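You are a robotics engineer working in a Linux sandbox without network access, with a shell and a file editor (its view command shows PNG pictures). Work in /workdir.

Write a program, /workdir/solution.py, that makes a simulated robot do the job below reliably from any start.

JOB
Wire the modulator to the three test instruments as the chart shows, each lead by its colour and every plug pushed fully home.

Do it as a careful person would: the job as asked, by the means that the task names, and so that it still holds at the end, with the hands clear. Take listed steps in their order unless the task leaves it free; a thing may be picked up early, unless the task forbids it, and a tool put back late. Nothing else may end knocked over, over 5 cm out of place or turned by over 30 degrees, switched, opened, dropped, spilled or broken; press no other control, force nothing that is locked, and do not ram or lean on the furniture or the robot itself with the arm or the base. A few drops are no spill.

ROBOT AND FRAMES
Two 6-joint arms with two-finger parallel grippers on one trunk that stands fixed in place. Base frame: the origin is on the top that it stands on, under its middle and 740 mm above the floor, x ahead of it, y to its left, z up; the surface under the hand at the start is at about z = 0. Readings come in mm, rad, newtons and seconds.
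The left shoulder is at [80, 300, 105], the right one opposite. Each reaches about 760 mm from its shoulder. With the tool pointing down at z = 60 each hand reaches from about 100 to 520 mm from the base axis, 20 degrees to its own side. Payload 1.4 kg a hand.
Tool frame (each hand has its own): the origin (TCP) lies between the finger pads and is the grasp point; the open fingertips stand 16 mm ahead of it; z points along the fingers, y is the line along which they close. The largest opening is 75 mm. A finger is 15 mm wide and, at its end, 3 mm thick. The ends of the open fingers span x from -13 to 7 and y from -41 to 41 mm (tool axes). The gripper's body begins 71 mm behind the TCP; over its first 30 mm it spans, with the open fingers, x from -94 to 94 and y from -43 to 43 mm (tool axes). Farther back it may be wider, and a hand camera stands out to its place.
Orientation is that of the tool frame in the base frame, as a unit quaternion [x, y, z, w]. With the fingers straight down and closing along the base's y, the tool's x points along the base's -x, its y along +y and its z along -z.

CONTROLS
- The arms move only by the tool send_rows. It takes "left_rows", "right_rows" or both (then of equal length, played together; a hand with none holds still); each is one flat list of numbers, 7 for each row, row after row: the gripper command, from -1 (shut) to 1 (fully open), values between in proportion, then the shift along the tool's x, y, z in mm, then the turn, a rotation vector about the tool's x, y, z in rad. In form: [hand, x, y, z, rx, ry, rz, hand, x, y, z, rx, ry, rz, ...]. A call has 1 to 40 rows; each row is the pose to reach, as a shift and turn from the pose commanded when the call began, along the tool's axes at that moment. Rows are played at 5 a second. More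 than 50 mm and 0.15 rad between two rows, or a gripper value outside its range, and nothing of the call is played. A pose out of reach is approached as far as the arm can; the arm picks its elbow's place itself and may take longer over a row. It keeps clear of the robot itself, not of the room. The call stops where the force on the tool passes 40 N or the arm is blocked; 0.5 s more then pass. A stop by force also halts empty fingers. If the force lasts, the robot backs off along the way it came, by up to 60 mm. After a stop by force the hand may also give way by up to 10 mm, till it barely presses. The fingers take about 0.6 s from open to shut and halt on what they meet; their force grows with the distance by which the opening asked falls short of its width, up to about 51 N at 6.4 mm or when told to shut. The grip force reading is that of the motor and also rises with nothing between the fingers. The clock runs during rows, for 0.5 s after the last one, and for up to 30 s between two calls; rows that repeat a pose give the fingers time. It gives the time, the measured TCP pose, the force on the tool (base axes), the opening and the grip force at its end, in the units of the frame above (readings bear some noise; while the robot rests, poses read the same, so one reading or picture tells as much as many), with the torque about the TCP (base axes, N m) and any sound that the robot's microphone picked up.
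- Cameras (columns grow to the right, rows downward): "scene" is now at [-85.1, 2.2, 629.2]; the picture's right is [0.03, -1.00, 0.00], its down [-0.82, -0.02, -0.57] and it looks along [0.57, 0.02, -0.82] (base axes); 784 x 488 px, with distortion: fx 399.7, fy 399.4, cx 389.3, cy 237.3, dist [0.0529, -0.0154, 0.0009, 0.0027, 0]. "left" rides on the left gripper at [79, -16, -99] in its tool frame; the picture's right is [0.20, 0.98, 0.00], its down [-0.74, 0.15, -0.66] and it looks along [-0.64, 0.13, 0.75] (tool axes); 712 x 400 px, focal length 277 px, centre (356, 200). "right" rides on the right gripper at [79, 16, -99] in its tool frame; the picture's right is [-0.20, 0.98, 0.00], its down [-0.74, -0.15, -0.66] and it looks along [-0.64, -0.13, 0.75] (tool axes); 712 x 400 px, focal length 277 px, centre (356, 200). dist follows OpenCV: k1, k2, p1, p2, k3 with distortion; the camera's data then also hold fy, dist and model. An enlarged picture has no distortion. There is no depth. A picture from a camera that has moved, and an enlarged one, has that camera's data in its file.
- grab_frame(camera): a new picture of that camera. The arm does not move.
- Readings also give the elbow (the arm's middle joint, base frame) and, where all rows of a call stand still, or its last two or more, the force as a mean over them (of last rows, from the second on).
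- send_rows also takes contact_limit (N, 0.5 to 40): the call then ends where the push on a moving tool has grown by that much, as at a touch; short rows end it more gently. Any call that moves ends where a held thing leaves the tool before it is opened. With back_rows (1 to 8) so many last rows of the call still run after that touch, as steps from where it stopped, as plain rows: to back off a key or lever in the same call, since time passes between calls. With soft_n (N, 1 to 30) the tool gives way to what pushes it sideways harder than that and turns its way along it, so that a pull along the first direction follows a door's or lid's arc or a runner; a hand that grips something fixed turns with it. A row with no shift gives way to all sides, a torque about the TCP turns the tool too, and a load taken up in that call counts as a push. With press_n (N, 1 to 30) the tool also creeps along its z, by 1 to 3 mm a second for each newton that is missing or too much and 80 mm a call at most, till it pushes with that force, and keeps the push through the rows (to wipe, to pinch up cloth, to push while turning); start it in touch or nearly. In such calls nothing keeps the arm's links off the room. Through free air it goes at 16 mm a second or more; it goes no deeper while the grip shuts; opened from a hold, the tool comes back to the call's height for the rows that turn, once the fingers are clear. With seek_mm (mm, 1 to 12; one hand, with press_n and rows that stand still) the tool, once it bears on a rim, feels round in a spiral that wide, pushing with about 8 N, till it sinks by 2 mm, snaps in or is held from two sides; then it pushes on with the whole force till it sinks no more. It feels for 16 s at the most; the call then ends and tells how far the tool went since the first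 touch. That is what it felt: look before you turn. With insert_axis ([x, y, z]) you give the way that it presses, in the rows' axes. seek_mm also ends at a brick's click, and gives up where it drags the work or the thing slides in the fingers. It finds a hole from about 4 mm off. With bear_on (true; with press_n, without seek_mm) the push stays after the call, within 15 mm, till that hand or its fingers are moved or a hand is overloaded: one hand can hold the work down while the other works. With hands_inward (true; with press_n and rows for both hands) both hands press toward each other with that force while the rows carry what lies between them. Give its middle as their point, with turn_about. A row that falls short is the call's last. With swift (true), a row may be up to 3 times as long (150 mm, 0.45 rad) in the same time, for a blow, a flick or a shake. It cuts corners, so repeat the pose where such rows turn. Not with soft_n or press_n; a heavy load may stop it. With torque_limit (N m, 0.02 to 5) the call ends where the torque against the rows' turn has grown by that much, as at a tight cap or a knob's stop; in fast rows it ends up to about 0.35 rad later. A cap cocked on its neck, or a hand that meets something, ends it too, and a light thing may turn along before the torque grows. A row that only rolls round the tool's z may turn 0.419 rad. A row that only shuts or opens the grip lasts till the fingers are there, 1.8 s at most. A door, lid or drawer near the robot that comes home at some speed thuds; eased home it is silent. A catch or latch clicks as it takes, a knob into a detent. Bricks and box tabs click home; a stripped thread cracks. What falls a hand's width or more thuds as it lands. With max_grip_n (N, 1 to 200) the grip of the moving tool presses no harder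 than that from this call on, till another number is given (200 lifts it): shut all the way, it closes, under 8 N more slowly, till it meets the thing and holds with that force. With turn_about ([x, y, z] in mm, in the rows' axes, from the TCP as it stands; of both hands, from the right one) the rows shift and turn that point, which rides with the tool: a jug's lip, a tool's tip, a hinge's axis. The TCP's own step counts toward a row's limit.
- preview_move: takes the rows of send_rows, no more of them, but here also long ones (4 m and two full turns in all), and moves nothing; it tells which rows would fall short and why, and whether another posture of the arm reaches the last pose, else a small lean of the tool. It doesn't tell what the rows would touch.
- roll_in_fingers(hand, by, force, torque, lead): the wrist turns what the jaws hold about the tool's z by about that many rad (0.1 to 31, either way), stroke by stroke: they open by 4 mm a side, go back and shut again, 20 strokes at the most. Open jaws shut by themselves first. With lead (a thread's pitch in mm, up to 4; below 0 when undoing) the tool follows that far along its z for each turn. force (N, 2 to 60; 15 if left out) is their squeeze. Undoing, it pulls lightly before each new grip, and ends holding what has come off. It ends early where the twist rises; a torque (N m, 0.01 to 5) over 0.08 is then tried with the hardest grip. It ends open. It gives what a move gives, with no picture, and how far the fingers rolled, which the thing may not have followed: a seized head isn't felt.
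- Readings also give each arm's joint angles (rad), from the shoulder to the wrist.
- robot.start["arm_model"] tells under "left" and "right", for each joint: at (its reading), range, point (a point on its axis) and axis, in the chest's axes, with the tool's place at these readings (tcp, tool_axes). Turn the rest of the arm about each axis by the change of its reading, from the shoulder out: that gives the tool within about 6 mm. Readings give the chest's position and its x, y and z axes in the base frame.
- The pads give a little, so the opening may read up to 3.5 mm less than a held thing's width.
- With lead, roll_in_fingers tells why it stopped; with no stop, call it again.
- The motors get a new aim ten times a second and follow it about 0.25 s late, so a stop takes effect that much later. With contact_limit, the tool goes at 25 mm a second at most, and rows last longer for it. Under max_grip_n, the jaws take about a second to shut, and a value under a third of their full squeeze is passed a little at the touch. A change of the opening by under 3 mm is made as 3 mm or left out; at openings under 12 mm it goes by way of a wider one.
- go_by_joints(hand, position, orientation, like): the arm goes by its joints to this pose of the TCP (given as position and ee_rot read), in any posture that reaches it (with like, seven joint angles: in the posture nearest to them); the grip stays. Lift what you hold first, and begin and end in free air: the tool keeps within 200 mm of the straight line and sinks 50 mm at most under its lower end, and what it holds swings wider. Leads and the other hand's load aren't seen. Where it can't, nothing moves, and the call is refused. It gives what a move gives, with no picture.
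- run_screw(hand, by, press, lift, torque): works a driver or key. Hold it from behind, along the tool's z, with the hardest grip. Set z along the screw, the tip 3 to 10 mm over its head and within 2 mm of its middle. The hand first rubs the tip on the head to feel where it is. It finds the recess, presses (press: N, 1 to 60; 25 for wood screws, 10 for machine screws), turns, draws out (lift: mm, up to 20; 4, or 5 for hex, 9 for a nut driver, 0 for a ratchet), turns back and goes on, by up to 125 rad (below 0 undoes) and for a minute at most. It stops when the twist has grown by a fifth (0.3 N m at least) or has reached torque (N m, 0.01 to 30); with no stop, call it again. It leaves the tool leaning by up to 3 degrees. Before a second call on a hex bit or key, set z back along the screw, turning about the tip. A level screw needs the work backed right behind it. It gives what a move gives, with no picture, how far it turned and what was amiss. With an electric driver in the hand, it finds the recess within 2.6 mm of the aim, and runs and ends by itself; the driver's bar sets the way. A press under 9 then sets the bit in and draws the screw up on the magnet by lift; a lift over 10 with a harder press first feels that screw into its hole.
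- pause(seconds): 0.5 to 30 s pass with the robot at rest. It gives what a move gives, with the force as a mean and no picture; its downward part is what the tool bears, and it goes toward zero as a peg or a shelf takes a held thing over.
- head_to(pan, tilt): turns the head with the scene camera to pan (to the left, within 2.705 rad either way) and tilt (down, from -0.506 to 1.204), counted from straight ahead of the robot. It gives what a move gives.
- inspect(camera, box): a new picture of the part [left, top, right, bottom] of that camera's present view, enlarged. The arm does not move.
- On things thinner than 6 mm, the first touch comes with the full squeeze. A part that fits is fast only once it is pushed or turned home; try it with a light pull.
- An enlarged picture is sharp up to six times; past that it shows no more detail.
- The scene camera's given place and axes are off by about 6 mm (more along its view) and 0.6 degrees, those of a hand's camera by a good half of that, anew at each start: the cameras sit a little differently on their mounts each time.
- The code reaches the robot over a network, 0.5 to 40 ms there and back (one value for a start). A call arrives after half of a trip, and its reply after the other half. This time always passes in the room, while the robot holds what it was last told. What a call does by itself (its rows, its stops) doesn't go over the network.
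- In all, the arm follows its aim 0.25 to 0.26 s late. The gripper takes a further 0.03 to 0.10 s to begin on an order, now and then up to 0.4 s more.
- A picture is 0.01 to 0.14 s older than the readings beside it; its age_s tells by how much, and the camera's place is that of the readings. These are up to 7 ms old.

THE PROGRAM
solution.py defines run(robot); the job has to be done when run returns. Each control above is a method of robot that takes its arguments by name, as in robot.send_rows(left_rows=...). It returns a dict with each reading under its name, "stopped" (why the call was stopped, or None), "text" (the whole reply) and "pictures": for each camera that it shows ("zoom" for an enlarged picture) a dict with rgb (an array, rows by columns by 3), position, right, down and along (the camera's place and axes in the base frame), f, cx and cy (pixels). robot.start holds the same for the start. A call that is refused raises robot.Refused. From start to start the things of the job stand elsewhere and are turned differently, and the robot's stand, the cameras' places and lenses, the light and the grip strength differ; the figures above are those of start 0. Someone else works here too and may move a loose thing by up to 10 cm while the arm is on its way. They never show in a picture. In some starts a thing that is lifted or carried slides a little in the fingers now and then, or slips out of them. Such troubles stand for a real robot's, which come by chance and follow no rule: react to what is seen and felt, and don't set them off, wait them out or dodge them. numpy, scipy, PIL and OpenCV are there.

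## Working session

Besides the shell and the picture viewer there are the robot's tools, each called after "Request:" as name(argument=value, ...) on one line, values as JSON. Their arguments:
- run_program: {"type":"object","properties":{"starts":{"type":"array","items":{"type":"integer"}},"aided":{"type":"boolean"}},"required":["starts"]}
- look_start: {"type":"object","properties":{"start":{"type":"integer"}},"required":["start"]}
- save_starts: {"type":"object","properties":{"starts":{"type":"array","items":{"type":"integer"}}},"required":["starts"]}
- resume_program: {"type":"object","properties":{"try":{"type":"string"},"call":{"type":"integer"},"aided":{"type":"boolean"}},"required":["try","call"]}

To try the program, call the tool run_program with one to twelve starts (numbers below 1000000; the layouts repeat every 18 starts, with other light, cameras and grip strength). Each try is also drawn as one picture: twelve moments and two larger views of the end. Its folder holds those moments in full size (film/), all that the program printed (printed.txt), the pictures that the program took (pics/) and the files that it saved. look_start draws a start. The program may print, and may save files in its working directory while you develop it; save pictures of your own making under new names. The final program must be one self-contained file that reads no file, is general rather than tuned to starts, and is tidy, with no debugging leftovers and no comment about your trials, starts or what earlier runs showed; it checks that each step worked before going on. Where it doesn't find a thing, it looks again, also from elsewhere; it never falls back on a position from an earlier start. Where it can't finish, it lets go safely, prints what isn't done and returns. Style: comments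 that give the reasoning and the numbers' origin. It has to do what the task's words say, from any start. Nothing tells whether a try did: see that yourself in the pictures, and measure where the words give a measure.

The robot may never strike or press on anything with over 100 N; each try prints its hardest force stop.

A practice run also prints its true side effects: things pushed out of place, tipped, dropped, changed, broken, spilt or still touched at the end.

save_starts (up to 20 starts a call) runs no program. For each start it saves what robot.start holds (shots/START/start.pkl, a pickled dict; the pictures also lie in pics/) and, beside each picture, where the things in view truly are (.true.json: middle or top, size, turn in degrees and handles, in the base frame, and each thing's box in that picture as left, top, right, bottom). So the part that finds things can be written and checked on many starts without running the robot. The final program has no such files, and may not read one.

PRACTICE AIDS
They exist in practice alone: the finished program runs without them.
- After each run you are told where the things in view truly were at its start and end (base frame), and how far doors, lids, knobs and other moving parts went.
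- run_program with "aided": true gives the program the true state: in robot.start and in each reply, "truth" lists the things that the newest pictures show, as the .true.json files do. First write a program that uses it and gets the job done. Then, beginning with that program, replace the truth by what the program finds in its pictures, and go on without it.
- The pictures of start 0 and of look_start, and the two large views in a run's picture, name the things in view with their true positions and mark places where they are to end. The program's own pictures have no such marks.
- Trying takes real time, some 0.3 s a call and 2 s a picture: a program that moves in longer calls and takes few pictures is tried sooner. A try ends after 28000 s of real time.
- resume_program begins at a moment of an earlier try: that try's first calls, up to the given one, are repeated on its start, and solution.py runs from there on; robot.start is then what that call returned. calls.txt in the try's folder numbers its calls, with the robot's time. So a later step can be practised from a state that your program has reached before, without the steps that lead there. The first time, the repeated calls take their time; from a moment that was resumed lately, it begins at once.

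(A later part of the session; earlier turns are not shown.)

```bash
cd /workdir; cat src/d_arm.py; cat src/e_insert.py
```

```text
# ---------------------------------------------------------------- the arms

JOINTS = [0, 1, 3, 4, 5, 6]     # the readings list seven joints, of which the third never moves
JOINT_STIFFNESS = np.array([260, 220, 220, 15.6, 13.6, 10])     # N m/rad, from pressing on a fixed thing
FULL_OPENING = 75.0
TRAVEL_HEIGHT = 130.0           # of the TCP: the tallest case, the fingertips ahead of it and a margin


class Setback(Exception):
    """A step did not work; the hand withdraws and the job is planned afresh."""


class Chain:
    """An arm's kinematics, from the robot's own description."""

    def __init__(self, model, chest):
        self.at = np.array(model["at"])[JOINTS]
        self.low, self.high = np.array(model["range"])[JOINTS].T
        self.points = apply(chest, np.array(model["point"])[JOINTS])
        self.axes = unit(np.array(model["axis"])[JOINTS]) @ chest[:3, :3].T
        self.tool = chest @ pose(model["tcp"], Rotation.from_matrix(np.array(model["tool_axes"]).T).as_matrix())

    def forward(self, q):
        """The tool's pose, and each joint's place and axis."""
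        R, t, points, axes = np.eye(3), np.zeros(3), [], []
        for axis, point, angle in zip(self.axes, self.points, q - self.at):
            points.append(R @ point + t)
            axes.append(R @ axis)
            r = turn(axis * angle)
            R, t = R @ r, t + R @ (point - r @ point)
        return pose(t, R) @ self.tool, np.array(points), np.array(axes)

    def solve(self, T, q=None):
        """Joint angles for a pose, or None where it is out of reach."""
        q = self.at if q is None else q
        for _ in range(40):
            now, points, axes = self.forward(q)
            error = np.r_[(T[:3, 3] - now[:3, 3]) / 200, cv2.Rodrigues(T[:3, :3] @ now[:3, :3].T)[0].ravel()]
            if np.abs(error).max() < 1e-3:
                return q
            J = np.r_[np.cross(axes, now[:3, 3] - points).T / 200, axes.T]
            step = J.T @ np.linalg.solve(J @ J.T + 1e-3 * np.eye(6), error)
            q = np.clip(q + step / max(1, np.abs(step).max() / 0.3), self.low, self.high)
        return None

    def slack(self, q):
        """How far the joints are from their stops."""
        return -1.0 if q is None else min((q - self.low).min(), (self.high - q).min())

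    def wound_up(self, q, force, point):
        """The angles to command so that the soft joints stay at q and press with this force at this point."""
        _, points, axes = self.forward(q)
        return q + np.cross(axes, point - points) @ force / 1000 / JOINT_STIFFNESS


def hand_points(opening):
    """Points on the fingers (measured from pictures), the gripper's body (as given) and the wrist; tool frame."""
    plate = [(x, z) for z in np.arange(FINGER_END, -55, -8)
             for x in np.linspace(FINGER_REAR, np.interp(z, (-50, -31, 16), (-94, -53, -7)), 6)]
    fingers = [(x, side * (opening / 2 + finger_thickness(z)), z) for x, z in plate for side in (1, -1)]
    return np.r_[fingers, grid(np.linspace(-94, 94, 9), (-43, 0, 43), (-71, -101)), grid((-90, 5), (-50, 50), (-170, -280))]


class Hand:
    """One arm with its camera. Poses given to it and told by it are true ones, unless called read."""

    def __init__(self, robot, name, readings):
        self.robot, self.name, self.readings = robot, name, readings
        self.side = 1 if name == "left" else -1
        self.other = None
        start = robot.start
        chest = pose(start["chest position"], Rotation.from_matrix(np.array(start["chest axes"]).T).as_matrix())
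        self.chain = Chain(start["arm_model"][name], chest)
        self.lens = View(start["pictures"][name])
        self.mount = inv(self.read()) @ self.lens.T
        self.command = self.read()
        self.opening = FULL_OPENING
        self.limits = {}                    # for send_rows
        self.snaps = 0
        self.sightings = []
        self.offsets = np.zeros(9)          # six joints' zero errors and a shift of the whole arm
        self.rest = np.zeros(3), np.eye(4)  # where it was last sighted, and what the offsets left unexplained there

    # ------------------------------------------------------------ where it is

    def reading(self, key):
        return np.array(self.readings[f"{self.name}_{key}"], float)

    def read(self):
        return pose(self.reading("position"), Rotation.from_quat(self.reading("ee_rot")).as_matrix())

    def joints(self):
        return self.reading("joint angles")[JOINTS]

    def error(self, q):
        """The true tool pose in the frame of the read one, at these read angles."""
        read = self.chain.forward(q)[0]
        true = shifted(self.chain.forward(q + self.offsets[:6])[0], self.offsets[6:])
        place, rest = self.rest
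        return inv(read) @ true @ between(np.eye(4), rest, np.exp(-np.sum((read[:3, 3] - place) ** 2) / 150 ** 2))

    def tool(self):
        return self.read() @ self.error(self.joints())

    def as_read(self, T):
        """What the readings will say when the tool is truly at T."""
        q = self.chain.solve(T)
        return T @ inv(self.error(self.joints() if q is None else q - self.offsets[:6]))

    def sighted(self, true):
        """Learn from a true pose that the camera found: joint errors for everywhere, the rest for near here."""
        q, here = self.joints(), self.chain.forward(self.joints())[0][:3, 3]
        self.rest = here, np.eye(4)
        if all(np.linalg.norm(here - place) > 30 for place, _, _ in self.sightings[-1:]):
            now, (_, points, axes) = self.tool(), self.chain.forward(q + self.offsets[:6])
            # Least squares, with sightings good to 2 mm and 0.01 rad and errors of some 0.02 rad and 8 mm.
            A = np.block([[np.cross(axes, now[:3, 3] - points).T / 2, np.eye(3) / 2], [axes.T / 0.01, np.zeros((3, 3))]])
            miss = np.r_[(true[:3, 3] - now[:3, 3]) / 2, rotvec(true[:3, :3] @ now[:3, :3].T) / 0.01]
            self.sightings.append((here, A.T @ A, A.T @ (miss + A @ self.offsets)))
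            _, normal, right = (sum(part) for part in zip(*self.sightings))
            self.offsets = np.linalg.solve(normal + np.diag([0.02 ** -2] * 6 + [8 ** -2] * 3), right)
        self.rest = here, inv(self.tool()) @ true

    def spheres(self, camera):
        """Middles and radii of balls that cover the arm, with or without its camera."""
        T, points = self.tool(), hand_points(self.opening)[:162:3]
        base, shoulder, elbow, wrist = self.chain.forward(self.joints() + self.offsets[:6])[1][:4] + self.offsets[6:]
        line = [base * (1, 1, 0), shoulder, elbow, wrist, apply(T, (-40, 0, -100))]
        return ([(p, 52) for a, b in zip(line, line[1:]) for p in np.linspace(a, b, 6)]
                + [(p, 10 if z > -20 else 22) for p, z in zip(apply(T, points), points[:, 2])]
                + [(p, 36) for p in apply(T, np.linspace((0, 0, -110), self.mount[:3, 3] + (10, 0, -10), 4))] * camera)

    # ------------------------------------------------------------ moving

    def rows(self, poses):
        steps = [inv(self.command) @ T for T in poses]
        grip = 2 * self.opening / FULL_OPENING - 1
        return {f"{self.name}_rows": [float(v) for D in steps for v in (grip, *D[:3, 3], *rotvec(D[:3, :3]))]}

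    def send(self, poses):
        """Play read poses as rows."""
        for first in range(0, len(poses), 40):
            part = poses[first:first + 40]
            try:
                reply = self.robot.send_rows(**self.rows(part), **self.limits)
            except self.robot.Refused as refusal:
                raise Setback(f"move refused: {refusal}")
            self.readings.update(reply)
            self.snaps += "snap" in reply["text"]
            self.command = part[-1]
            # A row that falls short ends the call too, but is told in the text alone.
            if reply["stopped"] or "out of reach" in reply["text"]:
                # The robot then commands the measured pose, after a stop that of both hands.
                self.readings.update(self.robot.pause(seconds=0.5))
                for hand in (self, self.other) if reply["stopped"] else (self,):
                    hand.command = hand.read()
                raise Setback(reply["stopped"] or "out of reach")

    def follow(self, poses, step=30.0):
        """Go through read poses in straight lines, easing in and out."""
        poses = [self.command] + list(poses)
        lengths = [max(d / step, a / min(0.004 * step, 0.13), 1e-6) for d, a in map(gap, poses, poses[1:])]
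        marks = np.r_[0, np.cumsum(lengths)]
        count = int(np.ceil(marks[-1] + min(1.5, marks[-1] / 2)))
        speed = np.minimum(1, (0.5 + np.minimum(np.arange(count), np.arange(count)[::-1])) / 1.5)
        rows = []
        for s in np.cumsum(speed) / speed.sum() * marks[-1]:
            k = min(np.searchsorted(marks, s, "right"), len(lengths)) - 1
            rows.append(between(poses[k], poses[k + 1], (s - marks[k]) / lengths[k]))
        self.send(rows + [poses[-1]])

    def go(self, *poses, step=30.0):
        self.follow([self.as_read(T) for T in poses], step)

    def route(self, start, goal, height=TRAVEL_HEIGHT):
        """Up to this height, across, and down. Across goes by the joints, so that it stays in reach."""
        ends = []
        for T in (start, goal):
            raised = (shifted(T, (0, 0, up)) for up in np.linspace(max(0, height - T[2, 3]), 0, 5))
            ends.append(next((q for q in map(self.chain.solve, raised) if q is not None), self.joints()))
        across = [self.chain.forward(q)[0] for q in np.linspace(*ends, 13)]
        floors = np.linspace(min(across[0][2, 3], height), min(across[-1][2, 3], height), 13)
        return [shifted(T, (0, 0, max(0, floor - T[2, 3]))) for T, floor in zip(across, floors)] + [goal]

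    def travel(self, goal, height=TRAVEL_HEIGHT, step=40.0):
        goal = self.as_read(goal)
        for _ in range(2):
            self.follow(self.route(self.command, goal, height), step)
            distance, angle = gap(self.read(), goal)
            if distance < 22 and angle < 0.1:
                return
            # That is more than sag explains, so the robot's command is not the one reckoned here.
            self.command = self.read()
        raise Setback("the arm does not get to its place")

    def reaches(self, *poses):
        """Whether the arm can travel to the first pose and go on to the others without meeting the robot."""
        poses = [self.as_read(T) for T in poses]
        try:
            reply = self.robot.preview_move(**self.rows(self.route(self.command, poses[0]) + poses[1:]))
        except self.robot.Refused:
            return False
        return "short" not in reply["text"]

    def nudge(self, T, gain=1.0, extra=np.eye(4)):
        """Add what is missing to the command, so that sag and friction are made up for."""
        now = self.tool()
        self.follow([self.command @ inv(now) @ between(now, T, gain) @ extra], step=15)

    def touch_down(self, T):
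        """Lower the fingers over T until they rest on the mat: the soft arm then no longer follows."""
        behind, force = 0.0, self.reading("contact_force")[2]
        for _ in range(8):
            z = self.tool()[2, 3]
            self.nudge(pose((*T[:2, 3], z - 3), T[:3, :3]))
            behind = max(0.0, behind + 2.5 - (z - self.tool()[2, 3]))
            if behind > 3.5 or self.reading("contact_force")[2] > force + 12:
                return

    def wind_up(self, force, point):
        """The change of command that presses with this much more force at a point."""
        q = self.joints()
        return inv(self.chain.forward(q)[0]) @ self.chain.forward(self.chain.wound_up(q, force, point))[0]

    def grip(self, opening):
        self.opening = opening
        self.send([self.command] * (3 if opening else 4))

    def look(self, at=None, radius=30.0):
        """A picture; with at, one enlarged to this radius round that point."""
        camera = self.tool() @ self.mount
        if at is None:
            picture = self.robot.grab_frame(camera=self.name)["pictures"][self.name]
        else:
            Q = apply(inv(camera), at)
            half = radius * self.lens.f[0] / max(Q[2], 30)
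            box = self.lens.box_round(self.lens.pixels(Q) + [[-half], [half]])
            picture = self.robot.inspect(camera=self.name, box=box)["pictures"]["zoom"]
        view = View(picture)
        view.T = camera
        return view


# ---------------------------------------------------------------- one plug into one socket

MAX_PUSH = 31.0     # N: the firmest plugs need 30, and one more step stays under the robot's stop at 40
FORCE_STEP = 4.0


class Insertion:
    """One try. S is the socket's pose, held the plug's in the tool frame, and sight finds the tool's true pose."""

    def __init__(self, hand, S, held, pin, sight):
        self.hand, self.S, self.pin, self.sight = hand, S, pin, sight
        self.tip = held @ pose((pin, 0, 0))
        self.sag = np.eye(4)

    def place(self):
        """The pin's tip in the socket's frame."""
        return (inv(self.S) @ self.hand.tool() @ self.tip)[:3, 3]

    def aim(self, depth, y=0.0, z=0.0):
        return self.S @ pose((depth, y, z)) @ inv(self.tip)

    def steer(self, depth, gain):
        self.hand.nudge(self.aim(depth), gain)
        self.sight(self.hand)
        return self.place()

    def enter(self):
        """Bring the pin to the hole and on until it bears, steering by the camera."""
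        self.hand.go(self.aim(-30), self.aim(-16), step=20)
        self.sight(self.hand)
        for depth in (-9, -6, -5, -5, -5):
            now = self.steer(depth, 0.85)
            if depth > -7 and np.hypot(*now[1:]) < 0.8:
                break
        self.sag = inv(self.hand.tool()) @ self.hand.command
        # The arm is so soft that a command 5 mm beyond a touch presses with only 2 or 3 N.
        behind, retreats = 0.0, 0
        for _ in range(22):
            # The joints slip in jerks. The hole's mouth centres a pin to 0.5 mm; one that bears farther out is on the rim.
            if now[0] < 2 and retreats < 5 and np.hypot(*now[1:]) > (0.9 if behind > 2 else 1.8):
                now, behind, retreats = self.steer(min(now[0], -3) - behind, 0.85), 0.0, retreats + 1
            elif behind > 4.5:
                break
            else:
                before, now = now, self.steer(now[0] + 4, 0.75)
                behind = max(0.0, behind + 3 - (now[0] - before[0]))

    def push(self):
        """Push straight, harder step by step; returns whether the plug snapped home."""
        hand, along = self.hand, self.S[:3, 0]
        snaps, line = hand.snaps, self.place()
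        before = line[0]
        for _ in range(14):
            now = self.place()
            # A pin beside the hole skids over the front; one that has gone on is held by the hole.
            skids = np.hypot(*(now - line)[1:]) > (4.5 if now[0] - line[0] < 4 else 9)
            if hand.snaps > snaps or skids or -hand.reading("contact_force") @ along > MAX_PUSH:
                break
            try:
                hand.nudge(self.aim(2 * now[0] - before, *line[1:]), 0.7, hand.wind_up(FORCE_STEP * along, self.S[:3, 3]))
            except Setback:
                break
            before = now[0]
        return hand.snaps > snaps

    def relax(self, depth):
        """Take the strain out of the arm, which would otherwise jump when the fingers open."""
        self.hand.follow([self.aim(depth) @ self.sag], step=12)

    def comes_away(self):
        """Try the plug with a light pull."""
        start = self.place()[0]
        for _ in range(3):
            self.hand.nudge(self.aim(start - 4), 0.7, self.hand.wind_up(-0.75 * FORCE_STEP * self.S[:3, 0], self.S[:3, 3]))
            if self.place()[0] < start - 6:
                return True
        return False

    def run(self):
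        """Whether the plug is home. If it is not, the pin is clear of the front again."""
        self.enter()
        for _ in range(3):
            if self.push():
                break
            depth = np.clip(self.place()[0] - 4, 0, self.pin)   # the hand gives by about 4 mm under the push
            self.relax(depth)
            if self.comes_away():
                self.relax(-18)
                return False
            # No snap, yet the socket holds it: it is pushed again, and what three full pushes don't move is home.
            self.relax(depth)
        self.relax(self.pin)
        return True
```

```bash
cd /workdir; cat src/a_base.py src/b_row.py src/c_plug.py src/z_run.py
```

```text
from collections import namedtuple
from itertools import islice, product

import cv2
import numpy as np
from scipy.ndimage import gaussian_filter1d, map_coordinates, median_filter
from scipy.spatial.transform import Rotation

# ---------------------------------------------------------------- poses (4 x 4, mm)

def turn(rotvec):
    return cv2.Rodrigues(np.asarray(rotvec, float))[0]


def rotvec(R):
    return Rotation.from_matrix(R).as_rotvec()


def pose(p=(0, 0, 0), R=np.eye(3)):
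    T = np.eye(4)
    T[:3, :3], T[:3, 3] = R, p
    return T


def flat_pose(x, y, z, yaw=0.0):
    return pose((x, y, z), turn((0, 0, yaw)))


def inv(T):
    return pose(-T[:3, :3].T @ T[:3, 3], T[:3, :3].T)


def apply(T, P):
    return np.asarray(P, float) @ T[:3, :3].T + T[:3, 3]


def shifted(T, d):
    return pose(d) @ T


def heading(T):
    return np.arctan2(T[1, 0], T[0, 0])


def gap(A, B):
    """Distance and angle between two poses."""
    return np.linalg.norm(A[:3, 3] - B[:3, 3]), np.linalg.norm(rotvec(A[:3, :3].T @ B[:3, :3]))


def between(A, B, s):
    w = rotvec(A[:3, :3].T @ B[:3, :3])
    return pose(A[:3, 3] + s * (B[:3, 3] - A[:3, 3]), A[:3, :3] @ turn(s * w))


def unit(v):
    return v / (np.linalg.norm(v, axis=-1, keepdims=True) + 1e-12)


def grid(*ranges):
    return np.array(list(product(*ranges)), float)


def leaning(lean):
    """Tool axes with the fingers leaning forward (+x) by this angle from straight down."""
    return turn((0, -lean, 0)) @ np.diag([-1.0, 1.0, -1.0])


# ---------------------------------------------------------------- pictures

class View:
    """A picture with its lens. T is the camera's pose in the base frame, as far as it is known."""

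    def __init__(self, picture):
        self.rgb = np.asarray(picture["rgb"], np.float32)
        self.size = np.array(self.rgb.shape[1::-1])
        self.f = np.array([picture["f"], picture.get("fy", picture["f"])], float)
        self.centre = np.array([picture["cx"], picture["cy"]], float)
        self.dist = picture.get("dist")
        axes = np.stack([picture["right"], picture["down"], picture["along"]], 1)
        self.T = pose(picture["position"], Rotation.from_matrix(axes).as_matrix())

    def pixels(self, Q):
        """Pixels of points in the camera's frame; those behind the camera land far outside."""
        xy = np.clip(Q[..., :2] / np.maximum(Q[..., 2:], 1e-3), -3, 3)
        if self.dist is not None:
            k1, k2, p1, p2, k3 = self.dist
            x, y = xy[..., 0], xy[..., 1]
            r = np.minimum(x * x + y * y, 3.0)
            s = 1 + r * (k1 + r * (k2 + r * k3))
            xy = np.stack([x * s + 2 * p1 * x * y + p2 * (r + 2 * x * x),
                           y * s + p1 * (r + 2 * y * y) + 2 * p2 * x * y], -1)
        return xy * self.f + self.centre

    def project(self, P):
        return self.pixels(apply(inv(self.T), P))

    def inside(self, uv, margin=0):
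        return ((uv > margin) & (uv < self.size - margin)).all(-1)

    def box_round(self, uv):
        """The smallest part of the picture, of its own shape, that holds these pixels; sharp to six times."""
        low, high = np.clip(uv.min(0), 0, self.size), np.clip(uv.max(0), 0, self.size)
        half = max(((high - low) / self.size).max(), 1 / 6) * self.size / 2
        middle = np.clip((low + high) / 2, half, self.size - half)
        return [int(round(v)) for v in (*(middle - half), *(middle + half))]

    def sample(self, image, P):
        """The image at a grid of points in the base frame."""
        uv = (self.project(P) - 0.5).astype(np.float32)
        return cv2.remap(image, uv[..., 0], uv[..., 1], cv2.INTER_LINEAR)


def blur(image, sigma):
    return cv2.GaussianBlur(np.asarray(image, np.float32), (0, 0), sigma)


def edge_frame(view, C, outline):
    """Pixels and picture normals of an outline (points, tangents, bright sides) at pose C in the camera."""
    P, tangent, bright = outline
    uv = view.pixels(apply(C, P))
    d = view.pixels(apply(C, P + 0.1 * tangent)) - uv
    n = unit(np.stack([-d[:, 1], d[:, 0]], 1))
    return uv, n * np.sign(((view.pixels(apply(C, P + 0.1 * bright)) - uv) * n).sum(1))[:, None]


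def edge_strength(image, uv, n, s):
    """How steeply the image changes at distances s along each normal.

    In an image of one channel only a rise counts. In a colour image any change does, and neighbouring
    profiles are averaged against the grain.
    """
    along = np.arange(-3, 4, 1.5) if image.ndim == 3 else np.zeros(1)
    at = uv[:, None, None] + s[:, None, None] * n[:, None, None] + along[:, None] * n[:, None, None, ::-1] * (-1, 1) - 0.5
    profiles = [map_coordinates(channel, [at[..., 1], at[..., 0]], order=1, cval=np.nan).mean(2)
                for channel in np.atleast_3d(image).transpose(2, 0, 1)]
    slopes = gaussian_filter1d(profiles, 1.5, axis=2, order=1) / (s[1] - s[0])
    return np.sqrt((slopes ** 2).mean(0)) if image.ndim == 3 else slopes[0]


def find_edges(image, uv, n, reach, floor):
    """Along each normal, the clearest edge within reach, to a fraction of a pixel."""
    s = np.arange(-reach - 1, reach + 1.01, 0.25)
    slope = edge_strength(image, uv, n, s)
    seen = np.isfinite(slope).all(1)
    slope = np.nan_to_num(slope)
    k = np.argmax(slope[:, 4:-4], 1) + 4
    a, b, c = (slope[np.arange(len(k)), k + i] for i in (-1, 0, 1))
    offset = s[k] + 0.125 * (a - c) / np.minimum(a - 2 * b + c, -1e-9)
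    return seen & (b > floor) & (b >= a) & (b >= c), uv + n * offset[:, None], seen


def fit_outline(view, image, outline_at, C, prior, sigma, reaches, floor, pivot=(0, 0, 0)):
    """Move a thing's pose in the camera, C, until its outline lies on the picture's edges.

    prior is the pose expected and sigma its spread (three turns about pivot, three shifts, in the
    thing's axes). Returns the pose, and for each outline point whether it lies on an edge and
    whether it is in the picture.
    """
    base = prior @ pose(pivot)
    D = inv(base) @ C @ pose(pivot)
    x = np.r_[rotvec(D[:3, :3]), D[:3, 3]]
    weight = 1 / np.asarray(sigma, float)

    def at(x):
        return base @ pose(x[3:], turn(x[:3])) @ inv(pose(pivot))

    for reach in reaches:
        outline = outline_at(at(x))
        uv, n = edge_frame(view, at(x), outline)
        found, edge, seen = find_edges(image, uv, n, reach, floor)

        def misfit(x):
            return ((view.pixels(apply(at(x), outline[0])) - edge) * n).sum(1)

        for _ in range(4):
            r = misfit(x)
            J = np.stack([(misfit(x + d) - r) / 1e-4 for d in 1e-4 * np.eye(6)], 1)
            # Cauchy weights; neighbouring points err together, so each counts as good to half the reach.
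            w = found / (1 + (4 * r / reach) ** 2) / (reach / 2) ** 2
            x = x - np.linalg.solve(J.T @ (J * w[:, None]) + np.diag(weight ** 2),
                                    J.T @ (w * r) + weight ** 2 * x)
    return at(x), found & (np.abs(misfit(x)) < 0.4 * reaches[-1]), seen


def best_shifts(view, image, outline_at, guesses, reach):
    """For each guessed pose in the camera, the shift across the view that best lays the outline on edges."""
    soft = blur(image, 1.3)
    g = (cv2.Sobel(soft, cv2.CV_32F, 1, 0) + 1j * cv2.Sobel(soft, cv2.CV_32F, 0, 1)) / 8
    # Squaring a direction as a complex number makes a rise and a fall count alike.
    power = 2 if image.ndim == 3 else 1
    g = (g ** 2).mean(2) / ((np.abs(g) ** 2).mean(2) + 0.012 ** 2) if power == 2 else g / (np.abs(g) + 0.02)
    g = np.pad([g.real, g.imag], ((0, 0), (2 * reach, 2 * reach), (2 * reach, 2 * reach))).astype(np.float32)
    results = []
    for C in guesses:
        outline = outline_at(C)
        uv, n = edge_frame(view, C, outline)
        keep = view.inside(uv, 1 - reach)
        votes = np.zeros((2 * reach + 1,) * 2, np.float32)
        for (u, v), d in zip(uv[keep].astype(int) + reach, (n[keep] @ (1, 1j)) ** power):
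            window = g[:, v:v + 2 * reach + 1, u:u + 2 * reach + 1]
            votes += float(d.real) * window[0] + float(d.imag) * window[1]
        v, u = np.array(np.unravel_index(votes.argmax(), votes.shape)) - reach
        depth = apply(C, outline[0][keep])[:, 2].sum() / max(keep.sum(), 1)
        results.append((votes.max(), shifted(C, (*(depth * np.array([u, v]) / view.f), 0))))
    return [C for _, C in sorted(results, key=lambda r: -r[0])]


def brightness(view):
    """Logarithmic, so that an edge is as steep in shade as in light."""
    return np.log(blur(view.rgb[..., 1], 0.6) + 10)


# ---------------------------------------------------------------- the instruments

# The four fronts lie in one plane. Row frame: origin on the mat under the middle of that plane,
# x into the instruments, y to the left. The sizes were measured from pictures of the fronts.
SOCKET_Y = np.array([261, 205, 124, 82, 40, -2, -74, -124, -205, -261], float)
SOCKET_Z = 40.0
RING_RADIUS = 9.17
# Light front plates (1) and the receiver's dark display (-1): left, right, bottom, top.
PLATES = [(291, 171, 21, 77, 1), (-48, -150, 21, 77, 1), (-174, -292, 21, 93, 1), (-188, -278, 70, 88, -1)]
MODULATOR_BAND = (141, -19, 21)
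# Each case: left, right, height (the modulator's with the part on its top).
CASES = [(294, 168, 82), (150, -28, 68), (-44, -154, 82), (-170, -296, 98)]
CASE_DEPTH = 110
# What else the hands keep out of: near, far, right, left, height. Another job's tray, part holder and
# charger stand to the left of the instruments, and a wall ends the bench on the right.
BESIDE = [(-108, 0, 384, 505, 30), (-215, -125, 435, 525, 55), (-300, 300, 550, 900, 300), (-600, 600, -900, -540, 900)]


def row_outline():
    points = []
    for y in SOCKET_Y:
        for a in np.linspace(0, 2 * np.pi, 24, endpoint=False):
            points.append((y + RING_RADIUS * np.cos(a), SOCKET_Z + RING_RADIUS * np.sin(a), np.cos(a), np.sin(a)))
    for left, right, bottom, top, light in PLATES:
        for y in np.linspace(left - 5, right + 5, 24):
            points += [(y, bottom, 0, light), (y, top, 0, -light)]
        for z in np.arange(bottom + 4, top - 3, 4.5):
            points += [(left, z, -light, 0), (right, z, light, 0)]
    points += [(y, MODULATOR_BAND[2], 0, 1) for y in np.linspace(*MODULATOR_BAND[:2], 24)]
    points = np.array(points)
    P, bright = np.insert(points[:, :2], 0, 0, 1), np.insert(points[:, 2:], 0, 0, 1)
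    return P, np.cross(bright, (1, 0, 0)), bright


ROW_OUTLINE = row_outline()


def fit_row(view, guesses, prior, sigma, pivot, reach):
    """The row's pose in the camera, how many of its outline points bear that out, and how many are in view."""
    image = brightness(view)
    fits = [fit_outline(view, image, lambda _: ROW_OUTLINE, C, C if prior is None else prior, sigma,
                        (9, 6, 4, 3, 2, 1.5, 1.5), 0.03, pivot)
            for C in best_shifts(view, image, lambda _: ROW_OUTLINE, guesses, reach)[:4]]
    return max(((C, good.sum(), seen.sum()) for C, good, seen in fits), key=lambda fit: fit[1])


def track_row(view, C, pivot):
    """The row's pose in a hand's camera, looked for ever more widely round C, or None.

    A fit that has caught on the wrong edges has up to 0.66 of its points borne out, mostly under 0.4;
    the true one has 0.53 to 0.96. The widest search allows for the 6 degrees by which an arm may be off.
    """
    fits = []
    for roll, yaws, depths, reach, enough in ((0, (0,), (0,), 16, 0.7), (0.05, (-0.025, 0, 0.025), (-5, 0, 5), 24, 0.5),
                                              (0.11, np.arange(-0.09, 0.1, 0.03), (-12, 0, 12), 50, 0.42)):
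        guesses = [C @ pose(pivot + (x, 0, 0), turn((a, 0, b))) @ pose(-pivot)
                   for x, a, b in grid(depths, np.arange(-roll, roll + 0.01, 0.0167), yaws)]
        fits.append(fit_row(view, guesses, C, (0.05,) * 3 + (10,) * 3, pivot, reach))
        found, good, seen = max(fits, key=lambda fit: fit[1])
        if good > max(enough * seen, 90):
            return found
    return None


def locate_row(view):
    """The row's pose in the base frame from a whole scene picture, or None."""
    guesses = [inv(view.T) @ flat_pose(x, y, 0, yaw) for x in range(250, 560, 60)
               for y in range(-240, 241, 80) for yaw in np.radians(np.arange(-10, 11, 2.5))]
    C, good, _ = fit_row(view, guesses, None, (0.015, 0.015, 0.05, 10, 10, 10), (0, 0, SOCKET_Z), 20)
    if good < 0.55 * len(ROW_OUTLINE[0]):
        return None
    # One picture tells distance poorly, so the row is slid along the line of sight until it stands on the mat.
    T = view.T @ C
    eye, middle = view.T[:3, 3], apply(T, (0, 0, SOCKET_Z))
    middle = eye + (middle - eye) * (SOCKET_Z - eye[2]) / (middle[2] - eye[2])
    along = T[:3, 1] - (middle - eye) * T[2, 1] / (middle[2] - eye[2])
    return flat_pose(middle[0], middle[1], 0, np.arctan2(-along[0], along[1]))


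# ---------------------------------------------------------------- the fingers

FINGER_REAR, FINGER_END = 6.85, 16.0      # tool x of the edge that faces the camera, tool z of the tips


def finger_thickness(z):
    return 2.36 + 0.18 * (FINGER_END - z)


def finger_outline(width):
    """Outline of both fingertips as the hand's camera sees it (tool frame; measured from pictures)."""
    rows = []
    for side in (1, -1):
        for d in np.linspace(2, 18, 12):
            rows.append([(FINGER_REAR, side * (width / 2 + finger_thickness(FINGER_END - d)), FINGER_END - d), (0, side * 0.18, -1), (0, side, 0)])
        for d in np.linspace(3, 24, 12):
            rows.append([(-6.6 - 0.77 * d, side * width / 2, FINGER_END - d), (-0.77, 0, -1), (0, -side, 0)])
        for y in (0.8, 1.2, 1.6, 2.0):
            rows.append([(FINGER_REAR, side * (width / 2 + y), FINGER_END), (0, 1, 0), (0, 0, 1)])
    return tuple(np.array(rows, float).transpose(1, 0, 2))


def fit_mount(view, mount, width):
    """The camera's pose in the tool frame from the open fingertips, whose distance gives the depth."""
    image = np.log(blur(view.rgb.max(2), 0.7) + 10)
    outline = finger_outline(width)
    guesses = [pose((0, 0, dz)) @ inv(mount) for dz in range(-16, 17, 2)]
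    fits = [fit_outline(view, image, lambda _: outline, C, inv(mount), (1e-4,) * 3 + (8,) * 3, (5, 3, 2, 1.5), 0.02)
            for C in best_shifts(view, image, lambda _: outline, guesses, 50)[:3]]
    C, good, _ = max(fits, key=lambda fit: fit[1].sum())
    return inv(C), good.mean()


# ---------------------------------------------------------------- the plugs

# Plug frame: origin in the middle of the body's front face, x along the pin, z up. All four kinds have
# the same body, a box with faceted round edges, and differ in the pin (sizes measured from pictures).
BODY_LENGTH, BODY_HALF, BODY_ROUNDING = 28.0, 7.0, 3.0
PIN_LENGTH = {"yellow": 14.0, "white": 14.0, "red": 9.0, "black": 9.0}
MIDDLE = pose((-BODY_LENGTH / 2, 0, 0))


def body_vertices():
    facets = unit(np.array(list(product((0, 1), repeat=3))[1:], float))
    corner = np.array([BODY_LENGTH / 2, BODY_HALF, BODY_HALF]) + BODY_ROUNDING * (facets - 1)
    return apply(MIDDLE, np.concatenate([corner * signs for signs in product((1, -1), repeat=3)]))


BODY = body_vertices()


def plug_outline(C, count=120):
    """Evenly spread points on the body's silhouette at pose C in the camera."""
    Q = apply(C, BODY)
    xy = (1000 * Q[:, :2] / Q[:, 2:]).astype(np.float32)
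    hull = cv2.convexHull(xy, returnPoints=False)[:, 0]
    hull = np.r_[hull, hull[0]]
    marks = np.r_[0, np.cumsum(np.linalg.norm(np.diff(xy[hull], axis=0), axis=1))]
    s = (np.arange(count) + 0.5) / count * marks[-1]
    k = np.searchsorted(marks, s) - 1
    a, b = BODY[hull[k]], BODY[hull[k + 1]]
    P = a + (b - a) * ((s - marks[k]) / (marks[k + 1] - marks[k]))[:, None]
    return P, unit(b - a), unit(MIDDLE[:3, 3] - P)


def held_outline(C, mount):
    """The part of a held plug's silhouette that the finger on the camera's side does not hide."""
    outline = plug_outline(C)
    P = apply(mount @ C, outline[0])
    x, y, z = (P + np.arange(2.0, 50)[:, None, None] * unit(mount[:3, 3] - P)).transpose(2, 0, 1)
    into_finger = y * np.sign(mount[1, 3]) - BODY_HALF + 0.5
    hidden = (into_finger > 0) & (into_finger < finger_thickness(z)) & (x < FINGER_REAR + 1) & (z < FINGER_END + 1)
    return tuple(part[~hidden.any(0)] for part in outline)


def about_middle(P, shift=(0, 0, 0), angles=(0, 0, 0)):
    return P @ MIDDLE @ pose(shift, Rotation.from_euler("xyz", angles).as_matrix()) @ inv(MIDDLE)


def laid_flat(P):
    return flat_pose(*(P @ MIDDLE)[:3, 3], heading(P)) @ inv(MIDDLE)


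def fit_plug(view, guesses, prior, sigma, reach, outline_at=plug_outline):
    """Possible poses of the plug in the camera, best first, each with the share of its outline that lies on edges.

    The glossy sides mirror the mat, so the silhouette is told by its sharpness and not by its colour.
    """
    image = np.log(blur(view.rgb, 0.7) + 10)
    fits = [fit_outline(view, image, outline_at, C, prior, sigma, (7, 5, 3, 2, 2), 0.012, MIDDLE[:3, 3])
            for C in best_shifts(view, image, outline_at, guesses, reach)[:8]]
    return sorted(((C, good.mean()) for C, good, _ in fits), key=lambda fit: -fit[1])


def run(robot):
    job = Job(robot)
    try:
        job.work()
    except (Setback, robot.Refused) as trouble:
        print(f"Stopping: {trouble}")
        job.let_go()
    job.report()
```

```bash
cd /workdir; cat src/x_dev.py src/x_devtools.py t_plan.py t_p3.py t_p4.py ed.py brief.sh build.sh see.py; ls runs | tail -30
```

```text
def wrap(owner,name,after=None,before=None):
    get=(lambda:owner[name]) if isinstance(owner,dict) else (lambda:getattr(owner,name))
    f=get()
    def g(*a,**k):
        if before: before(*a,**k)
        r=f(*a,**k)
        if after: after(r,*a,**k)
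        return r
    if isinstance(owner,dict): owner[name]=g
    else: setattr(owner,name,g)
import time
D={}
def keep(tag,view,**kw):
    LOG.append(dict(tag=tag,png=cv2.imencode('.png',view.rgb.astype(np.uint8))[1],f=view.f,centre=view.centre,T=view.T,dist=view.dist,n=D['robot'].n,**kw))
def tell(h,tag=''):
    extra=[l[:90] for l in h.readings['text'].split('\n') if not l.startswith(('left_','right_','chest','head','t:','left joints','right joints','stops so'))]
    I=D.get('ins')
    print('    ',tag,show(inv(I.S)@h.tool()@I.tip) if I else show(h.tool()),'F',h.reading('contact_force'),'#',D['robot'].n,*extra)
def a_fit(r,view,guesses,prior,sigma,reach,outline_at=None):
    keep('held' if outline_at else 'find',view,C=r[0][0],fits=r,prior=prior,share=r[0][1],name=D.get('colour'),mount=D['hand'].mount)
    print('  ','held' if outline_at else 'find',show(inv(prior)@r[0][0]),round(r[0][1],2),'#',D['robot'].n)
wrap(globals(),'fit_plug',a_fit)
wrap(globals(),'fit_mount',lambda r,v,m,w:(print('mount',r[0][:3,3],round(r[1],2)),keep('mount',v,mount=m)))
wrap(globals(),'read_chart',lambda r,v,row:(print('chart',r,show(row)),keep('chart',v,row=row)))
def b_make(s,move):
    D.update(hand=move.hand,colour=move.plug.colour,ins=None)
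    print('== move'+'CORD'*move.by_cord,move.plug.colour,round(move.plug.clarity,2),move.hand.name,show(move.plug.pose@MIDDLE),'->',move.socket if move.spot is None else show(move.spot@MIDDLE)+' grasp '+show(move.grasp),'#',D['robot'].n,'t',s.readings['t'])
    if len(s.failures)>=D['cap']: raise Setback('dev cap')
wrap(Job,'make',before=b_make)
wrap(Job,'pick',lambda r,s,move:print('   picked',show(inv(move.plug.pose@MIDDLE)@r@MIDDLE),move.hand.reading('grip_width'),move.hand.reading('contact_force')))
wrap(Job,'measure_held',lambda r,s,hand:print('   measured',*((show(GRASP@r),True) if r is not None else ('NONE',))))
wrap(Insertion,'run',lambda r,s:(tell(s.hand,f'INSERTED {r}'),D.update(ins=None)),lambda s:D.update(ins=s))
wrap(Job,'sight',lambda r,s,hand:tell(hand,'sight' if r else 'SIGHT FAILED'))
wrap(Job,'prepare',lambda r,s:print('serves',{k:''.join(h.name[0] for h in v) for k,v in s.serves.items()},[np.r_[np.degrees(h.offsets[:6]),h.offsets[6:]] for h in s.hands],'t',s.readings['t']))
wrap(Insertion,'push',lambda r,s:tell(s.hand,f'pushed {r}'))
wrap(Insertion,'comes_away',lambda r,s:tell(s.hand,f'comes away {r}'))
wrap(Hand,'wind_up',before=lambda h,*a:tell(h,'push') if D.get('ins') else None)
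wrap(Hand,'touch_down',lambda r,h,T:tell(h,'touched'))
wrap(Hand,'grip',before=lambda h,o,*a:tell(h,'open') if o>0 else None)
def a_survey(r,s,row,views,spheres):
    for v in views: keep('tile',v,row=row,spheres=spheres,group=D['robot'].n,plugged=dict(D['job'].plugged),q=[h.joints() for h in D['job'].hands])
wrap(Survey,'__init__',a_survey)
wrap(Job,'loose_plugs',lambda r,s,sv:print('loose',*[f"{p.colour[0]}{(p.pose@MIDDLE)[:2,3].round()}/{np.degrees(heading(p.pose)):.0f}/{p.clarity:.2f}" for p in r],'#',D['robot'].n))
wrap(Job,'best_move',lambda r,s,sv:print('  cpu',round(time.process_time()-D['t0'],1),'#',D['robot'].n),lambda s,sv:D.update(t0=time.process_time()))
def run(robot):
    import sys;out=sys.stdout;sys.stdout=open('out.txt','w',1)
    robot=D['robot']=Proxy(robot);job=D['job']=Job(robot);D['cap']=5
    try:
        try: job.work()
        except (Setback,robot.Refused) as e: print('Stopping',e);job.let_go()
        job.report()
    except Exception:
        import traceback;open('crash.txt','w').write(traceback.format_exc());print('CRASH')
    finally: print('END plugged',job.plugged,'t',job.readings['t']);dump();sys.stdout=out;print(len(job.plugged),len(job.failures))


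import pickle
np.set_printoptions(suppress=True, precision=1, linewidth=200)
LOG = []
def things(r):
    t = r.get('truth', [])
    return t if isinstance(t, list) else t['things']
def keep(tag, view, **kw):
    LOG.append(dict(tag=tag, rgb=view.rgb.astype(np.uint8), f=view.f, centre=view.centre, T=view.T, dist=view.dist, **kw))
def dump():
    pickle.dump(LOG, open('log.pkl', 'wb'))
def show(T):
    return f"{T[:3,3]} {np.degrees(Rotation.from_matrix(T[:3,:3]).as_euler('xyz'))}"
class Proxy:
    def __init__(s, robot):
        s.r = robot; s.start = robot.start; s.Refused = robot.Refused; s.n = 0; s.f = open('replies.txt', 'w'); s.last = robot.start
    def __getattr__(s, name):
        def call(**kw):
            s.n += 1
            r = getattr(s.r, name)(**kw)
            short = {k: ((len(v) // 7, np.round(v[-7:], 2).tolist()) if k.endswith('_rows') and isinstance(v, list) else v) for k, v in kw.items()}
            side = 'right' if 'left_rows' in kw else 'left' if 'right_rows' in kw else 'xxxx'
            lines = [l for l in r['text'].split('\n') if not l.startswith(('chest', 'head', side, 'left joints', 'right joints')) and 'elbow:' not in l]
            s.f.write(f"#{s.n} {name} {short} :: {' | '.join(lines)}\n"); s.f.flush(); s.last = r
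            return r
        return call
# offline planning test on a logged survey
import sys,time
exec(open('t_lib.py').read())
class Fake:
    class Refused(Exception): pass
    def __init__(s,start): s.start=start
    def preview_move(s,**k): return {'text':'ok'}
def job_at(run,n):
    i=int(run.split('start')[1])%18
    job=Job(Fake(pickle.load(open(f'shots/{i}/start.pkl','rb'))))
    T=[l for l in log(run) if l['tag']=='tile'];g=min({l['group'] for l in T},key=lambda g:abs(g-n));T=[l for l in T if l['group']==g]
    job.row=T[0]['row'];job.plugged=dict(T[0]['plugged']);job.wiring=dict(yellow=(0,3),white=(1,2),red=(4,7),black=(5,8))
    for k in sum(job.wiring.values(),()): job.serves[k]=[h for h in job.hands if job.can_serve(h,k)]
    return job,Survey(job.row,[V(l) for l in T],T[0]['spheres'])
if __name__=='__main__':
  for a in sys.argv[1:]:
    run,ns=a.split(':')
    for n in ns.split(','):
        job,sv=job_at(run,int(n));t=time.time();m=job.best_move(sv)
        print(run,n,round(time.time()-t,1),m and (m.plug.colour,show(m.plug.pose@MIDDLE),m.hand.name,m.socket,m.spot is not None and (show(m.spot@MIDDLE),show(m.grasp))))
import sys
args=sys.argv[1:];sys.argv=sys.argv[:1]
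exec(open('t_plan.py').read())
ims=[]
for a in args:
    run,ns=a.split(':')
    for n in ns.split(','):
        job,sv=job_at(run,int(n));t=time.time();plugs=job.loose_plugs(sv)
        im=(np.dstack([sv.shares['red']+sv.shares['yellow']+sv.shares['white'],sv.shares['yellow']+sv.shares['white']+.25*sv.seen,sv.shares['black']+sv.shares['white']]).clip(0,1)*200).astype(np.uint8).copy()
        px=lambda z:(int(z.imag-AREA[0][1]),int(z.real-AREA[0][0]))
        for c,P in [(p.colour,p.pose) for p in plugs]+[(c,job.socket(k)) for k,c in job.plugged.items()]:
            for z in sv.trace(c,P): cv2.circle(im,px(z),1,(255,0,255),-1)
        m=job.best_move(sv)
        print(run,n,round(time.time()-t,1),[(p.colour[0],round(p.clarity,2).item()) for p in plugs],m and (m.plug.colour,m.by_cord,show(m.plug.pose@MIDDLE),m.hand.name,m.socket,m.spot is not None and show(m.spot@MIDDLE)))
        if m and m.spot is not None: cv2.arrowedLine(im,px(job.flat(m.plug.pose@MIDDLE)[0]),px(job.flat(m.spot@MIDDLE)[0]),(0,255,255),2)
        ims.append(im[::-1,::-1])
mont('pics/m.png',ims,2,.8)
import sys
args=sys.argv[1:];sys.argv=sys.argv[:1]
exec(open('t_plan.py').read())
ims=[]
for a in args:
    run,ns=a.split(':')
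    for n in ns.split(','):
        job,sv=job_at(run,int(n));plugs=job.loose_plugs(sv)
        im=(np.dstack([sv.shares['red']+sv.shares['yellow']+sv.shares['white'],sv.shares['yellow']+sv.shares['white']+.25*sv.seen,sv.shares['black']+sv.shares['white']]).clip(0,1)*200).astype(np.uint8).copy()
        px=lambda z:(int(z.imag-AREA[0][1]),int(z.real-AREA[0][0]));out=[]
        for c,P,tag in [(p.colour,p.pose,f'{(p.pose@MIDDLE)[1,3]:.0f}/{p.clarity:.2f}') for p in plugs]+[(c,job.socket(k),f's{k}') for k,c in job.plugged.items() if job.open_sockets(c)]:
            cord=sv.trace(c,P)
            for z in cord[::2]: cv2.circle(im,px(z),1,(255,0,255),-1)
            over=sv.lying_over(c,cord);out.append(f"{c[0]}{tag}:{len(cord)}"+''.join(f' {o[0]}{i}' for o,i in over.items())+' |')
            for o,i in over.items(): cv2.circle(im,px(cord[i]),8,(0,255,255),1)
        print(run,n,*out)
        ims.append(im[::-1,::-1][:340,60:840])
mont('pics/m.png',ims,2,1)
def sub(f,a,b):
    s=open(f).read(); assert s.count(a)==1,(f,a,s.count(a)); open(f,'w').write(s.replace(a,b))
def cut(f,a,b,new):
    s=open(f).read(); assert s.count(a)==1,(f,a,s.count(a)); i=s.index(a); j=s.index(b,i+1); open(f,'w').write(s[:i]+new+s[j:])
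J='src/f_job.py'
#!/bin/bash
# short log of a run: moves, failures, odd measures
for r in "$@"; do echo "##### $r"; grep -v "^     \(sight\|push \|open\|INSERTED True\|pushed True\)\|^mount\|^chart\|^serves\|lead is in\|^END\|^  cpu [0-2]\.\|   held" runs/$r/out.txt | python3 -c "
import sys,re
last=''
for l in sys.stdin:
    l=re.sub(r' +',' ',l.strip()).replace('[ ','[').replace('. ',' ').replace('.]',']').replace(' ]',']')
    if l.startswith('find'):
        if float(l.split(']')[2].split()[0])>.6: continue
    if l.startswith('measured') and l.endswith('True'):
        v=[abs(float(x)) for x in re.findall(r'-?\d+\.?\d*',l)]
        if max(v[:3])<4.5 and max(v[3:])<5: continue
    if l.startswith('picked'):
        v=[abs(float(x)) for x in re.findall(r'-?\d+\.?\d*',l)]
        if max(v[:3])<12 and 12.4<v[6]<13.3 and max(v[7:])<8: continue
    if l.startswith('loose'):
        it=l.split('#')[0];items=re.findall(r'\w\[.*?\]/\S+',it)
        def key(i): 
            v=[float(x) for x in re.findall(r'-?\d+\.?\d*',i)];return i[0],v
        old=[key(i) for i in last] if last else []
        new=[i for i in items if not any(o[0]==i[0] and max(abs(a-b) for a,b in zip(o[1][:3],key(i)[1][:3]))<6 for o in old)]
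        last=items
        if not new: continue
        l=f'loose({len(items)}) '+' '.join(new)+' #'+l.split('#')[1]
    l=re.sub(r'\[0 0 (-?[\d.]+)\]',r'\1°',l);l=l.replace(' 7]',']').replace('== move','==')
    print(l[:170])
"; done
#!/bin/bash
cat src/[a-g]_*.py src/x_devtools.py src/$1.py > solution.py
import sys
exec(open('t_lib.py').read())
ims=[]
for a in sys.argv[3:]:
    run,ns=a.split(':');L=log(run)
    for n in ns.split(','):
        ims.append(pic(min([l for l in L if l['tag']=='scene'] if n[0]=='s' else L,key=lambda l:abs(l['n']-int(n.lstrip('s'))))))
mont('pics/m.png',ims,int(sys.argv[1]),float(sys.argv[2]))
009_start0
010_start0
011_start1
012_start1
013_start1
014_start1
015_start1
016_start0
017_start0
017_start1
017_start2
018_start0
018_start1
018_start2
019_start0
020_start0
020_start3
021_start12
021_start3
021_start4
021_start9
022_start1
022_start12
022_start4
022_start9
023_start10
023_start11
023_start5
023_start6
023_start8
```

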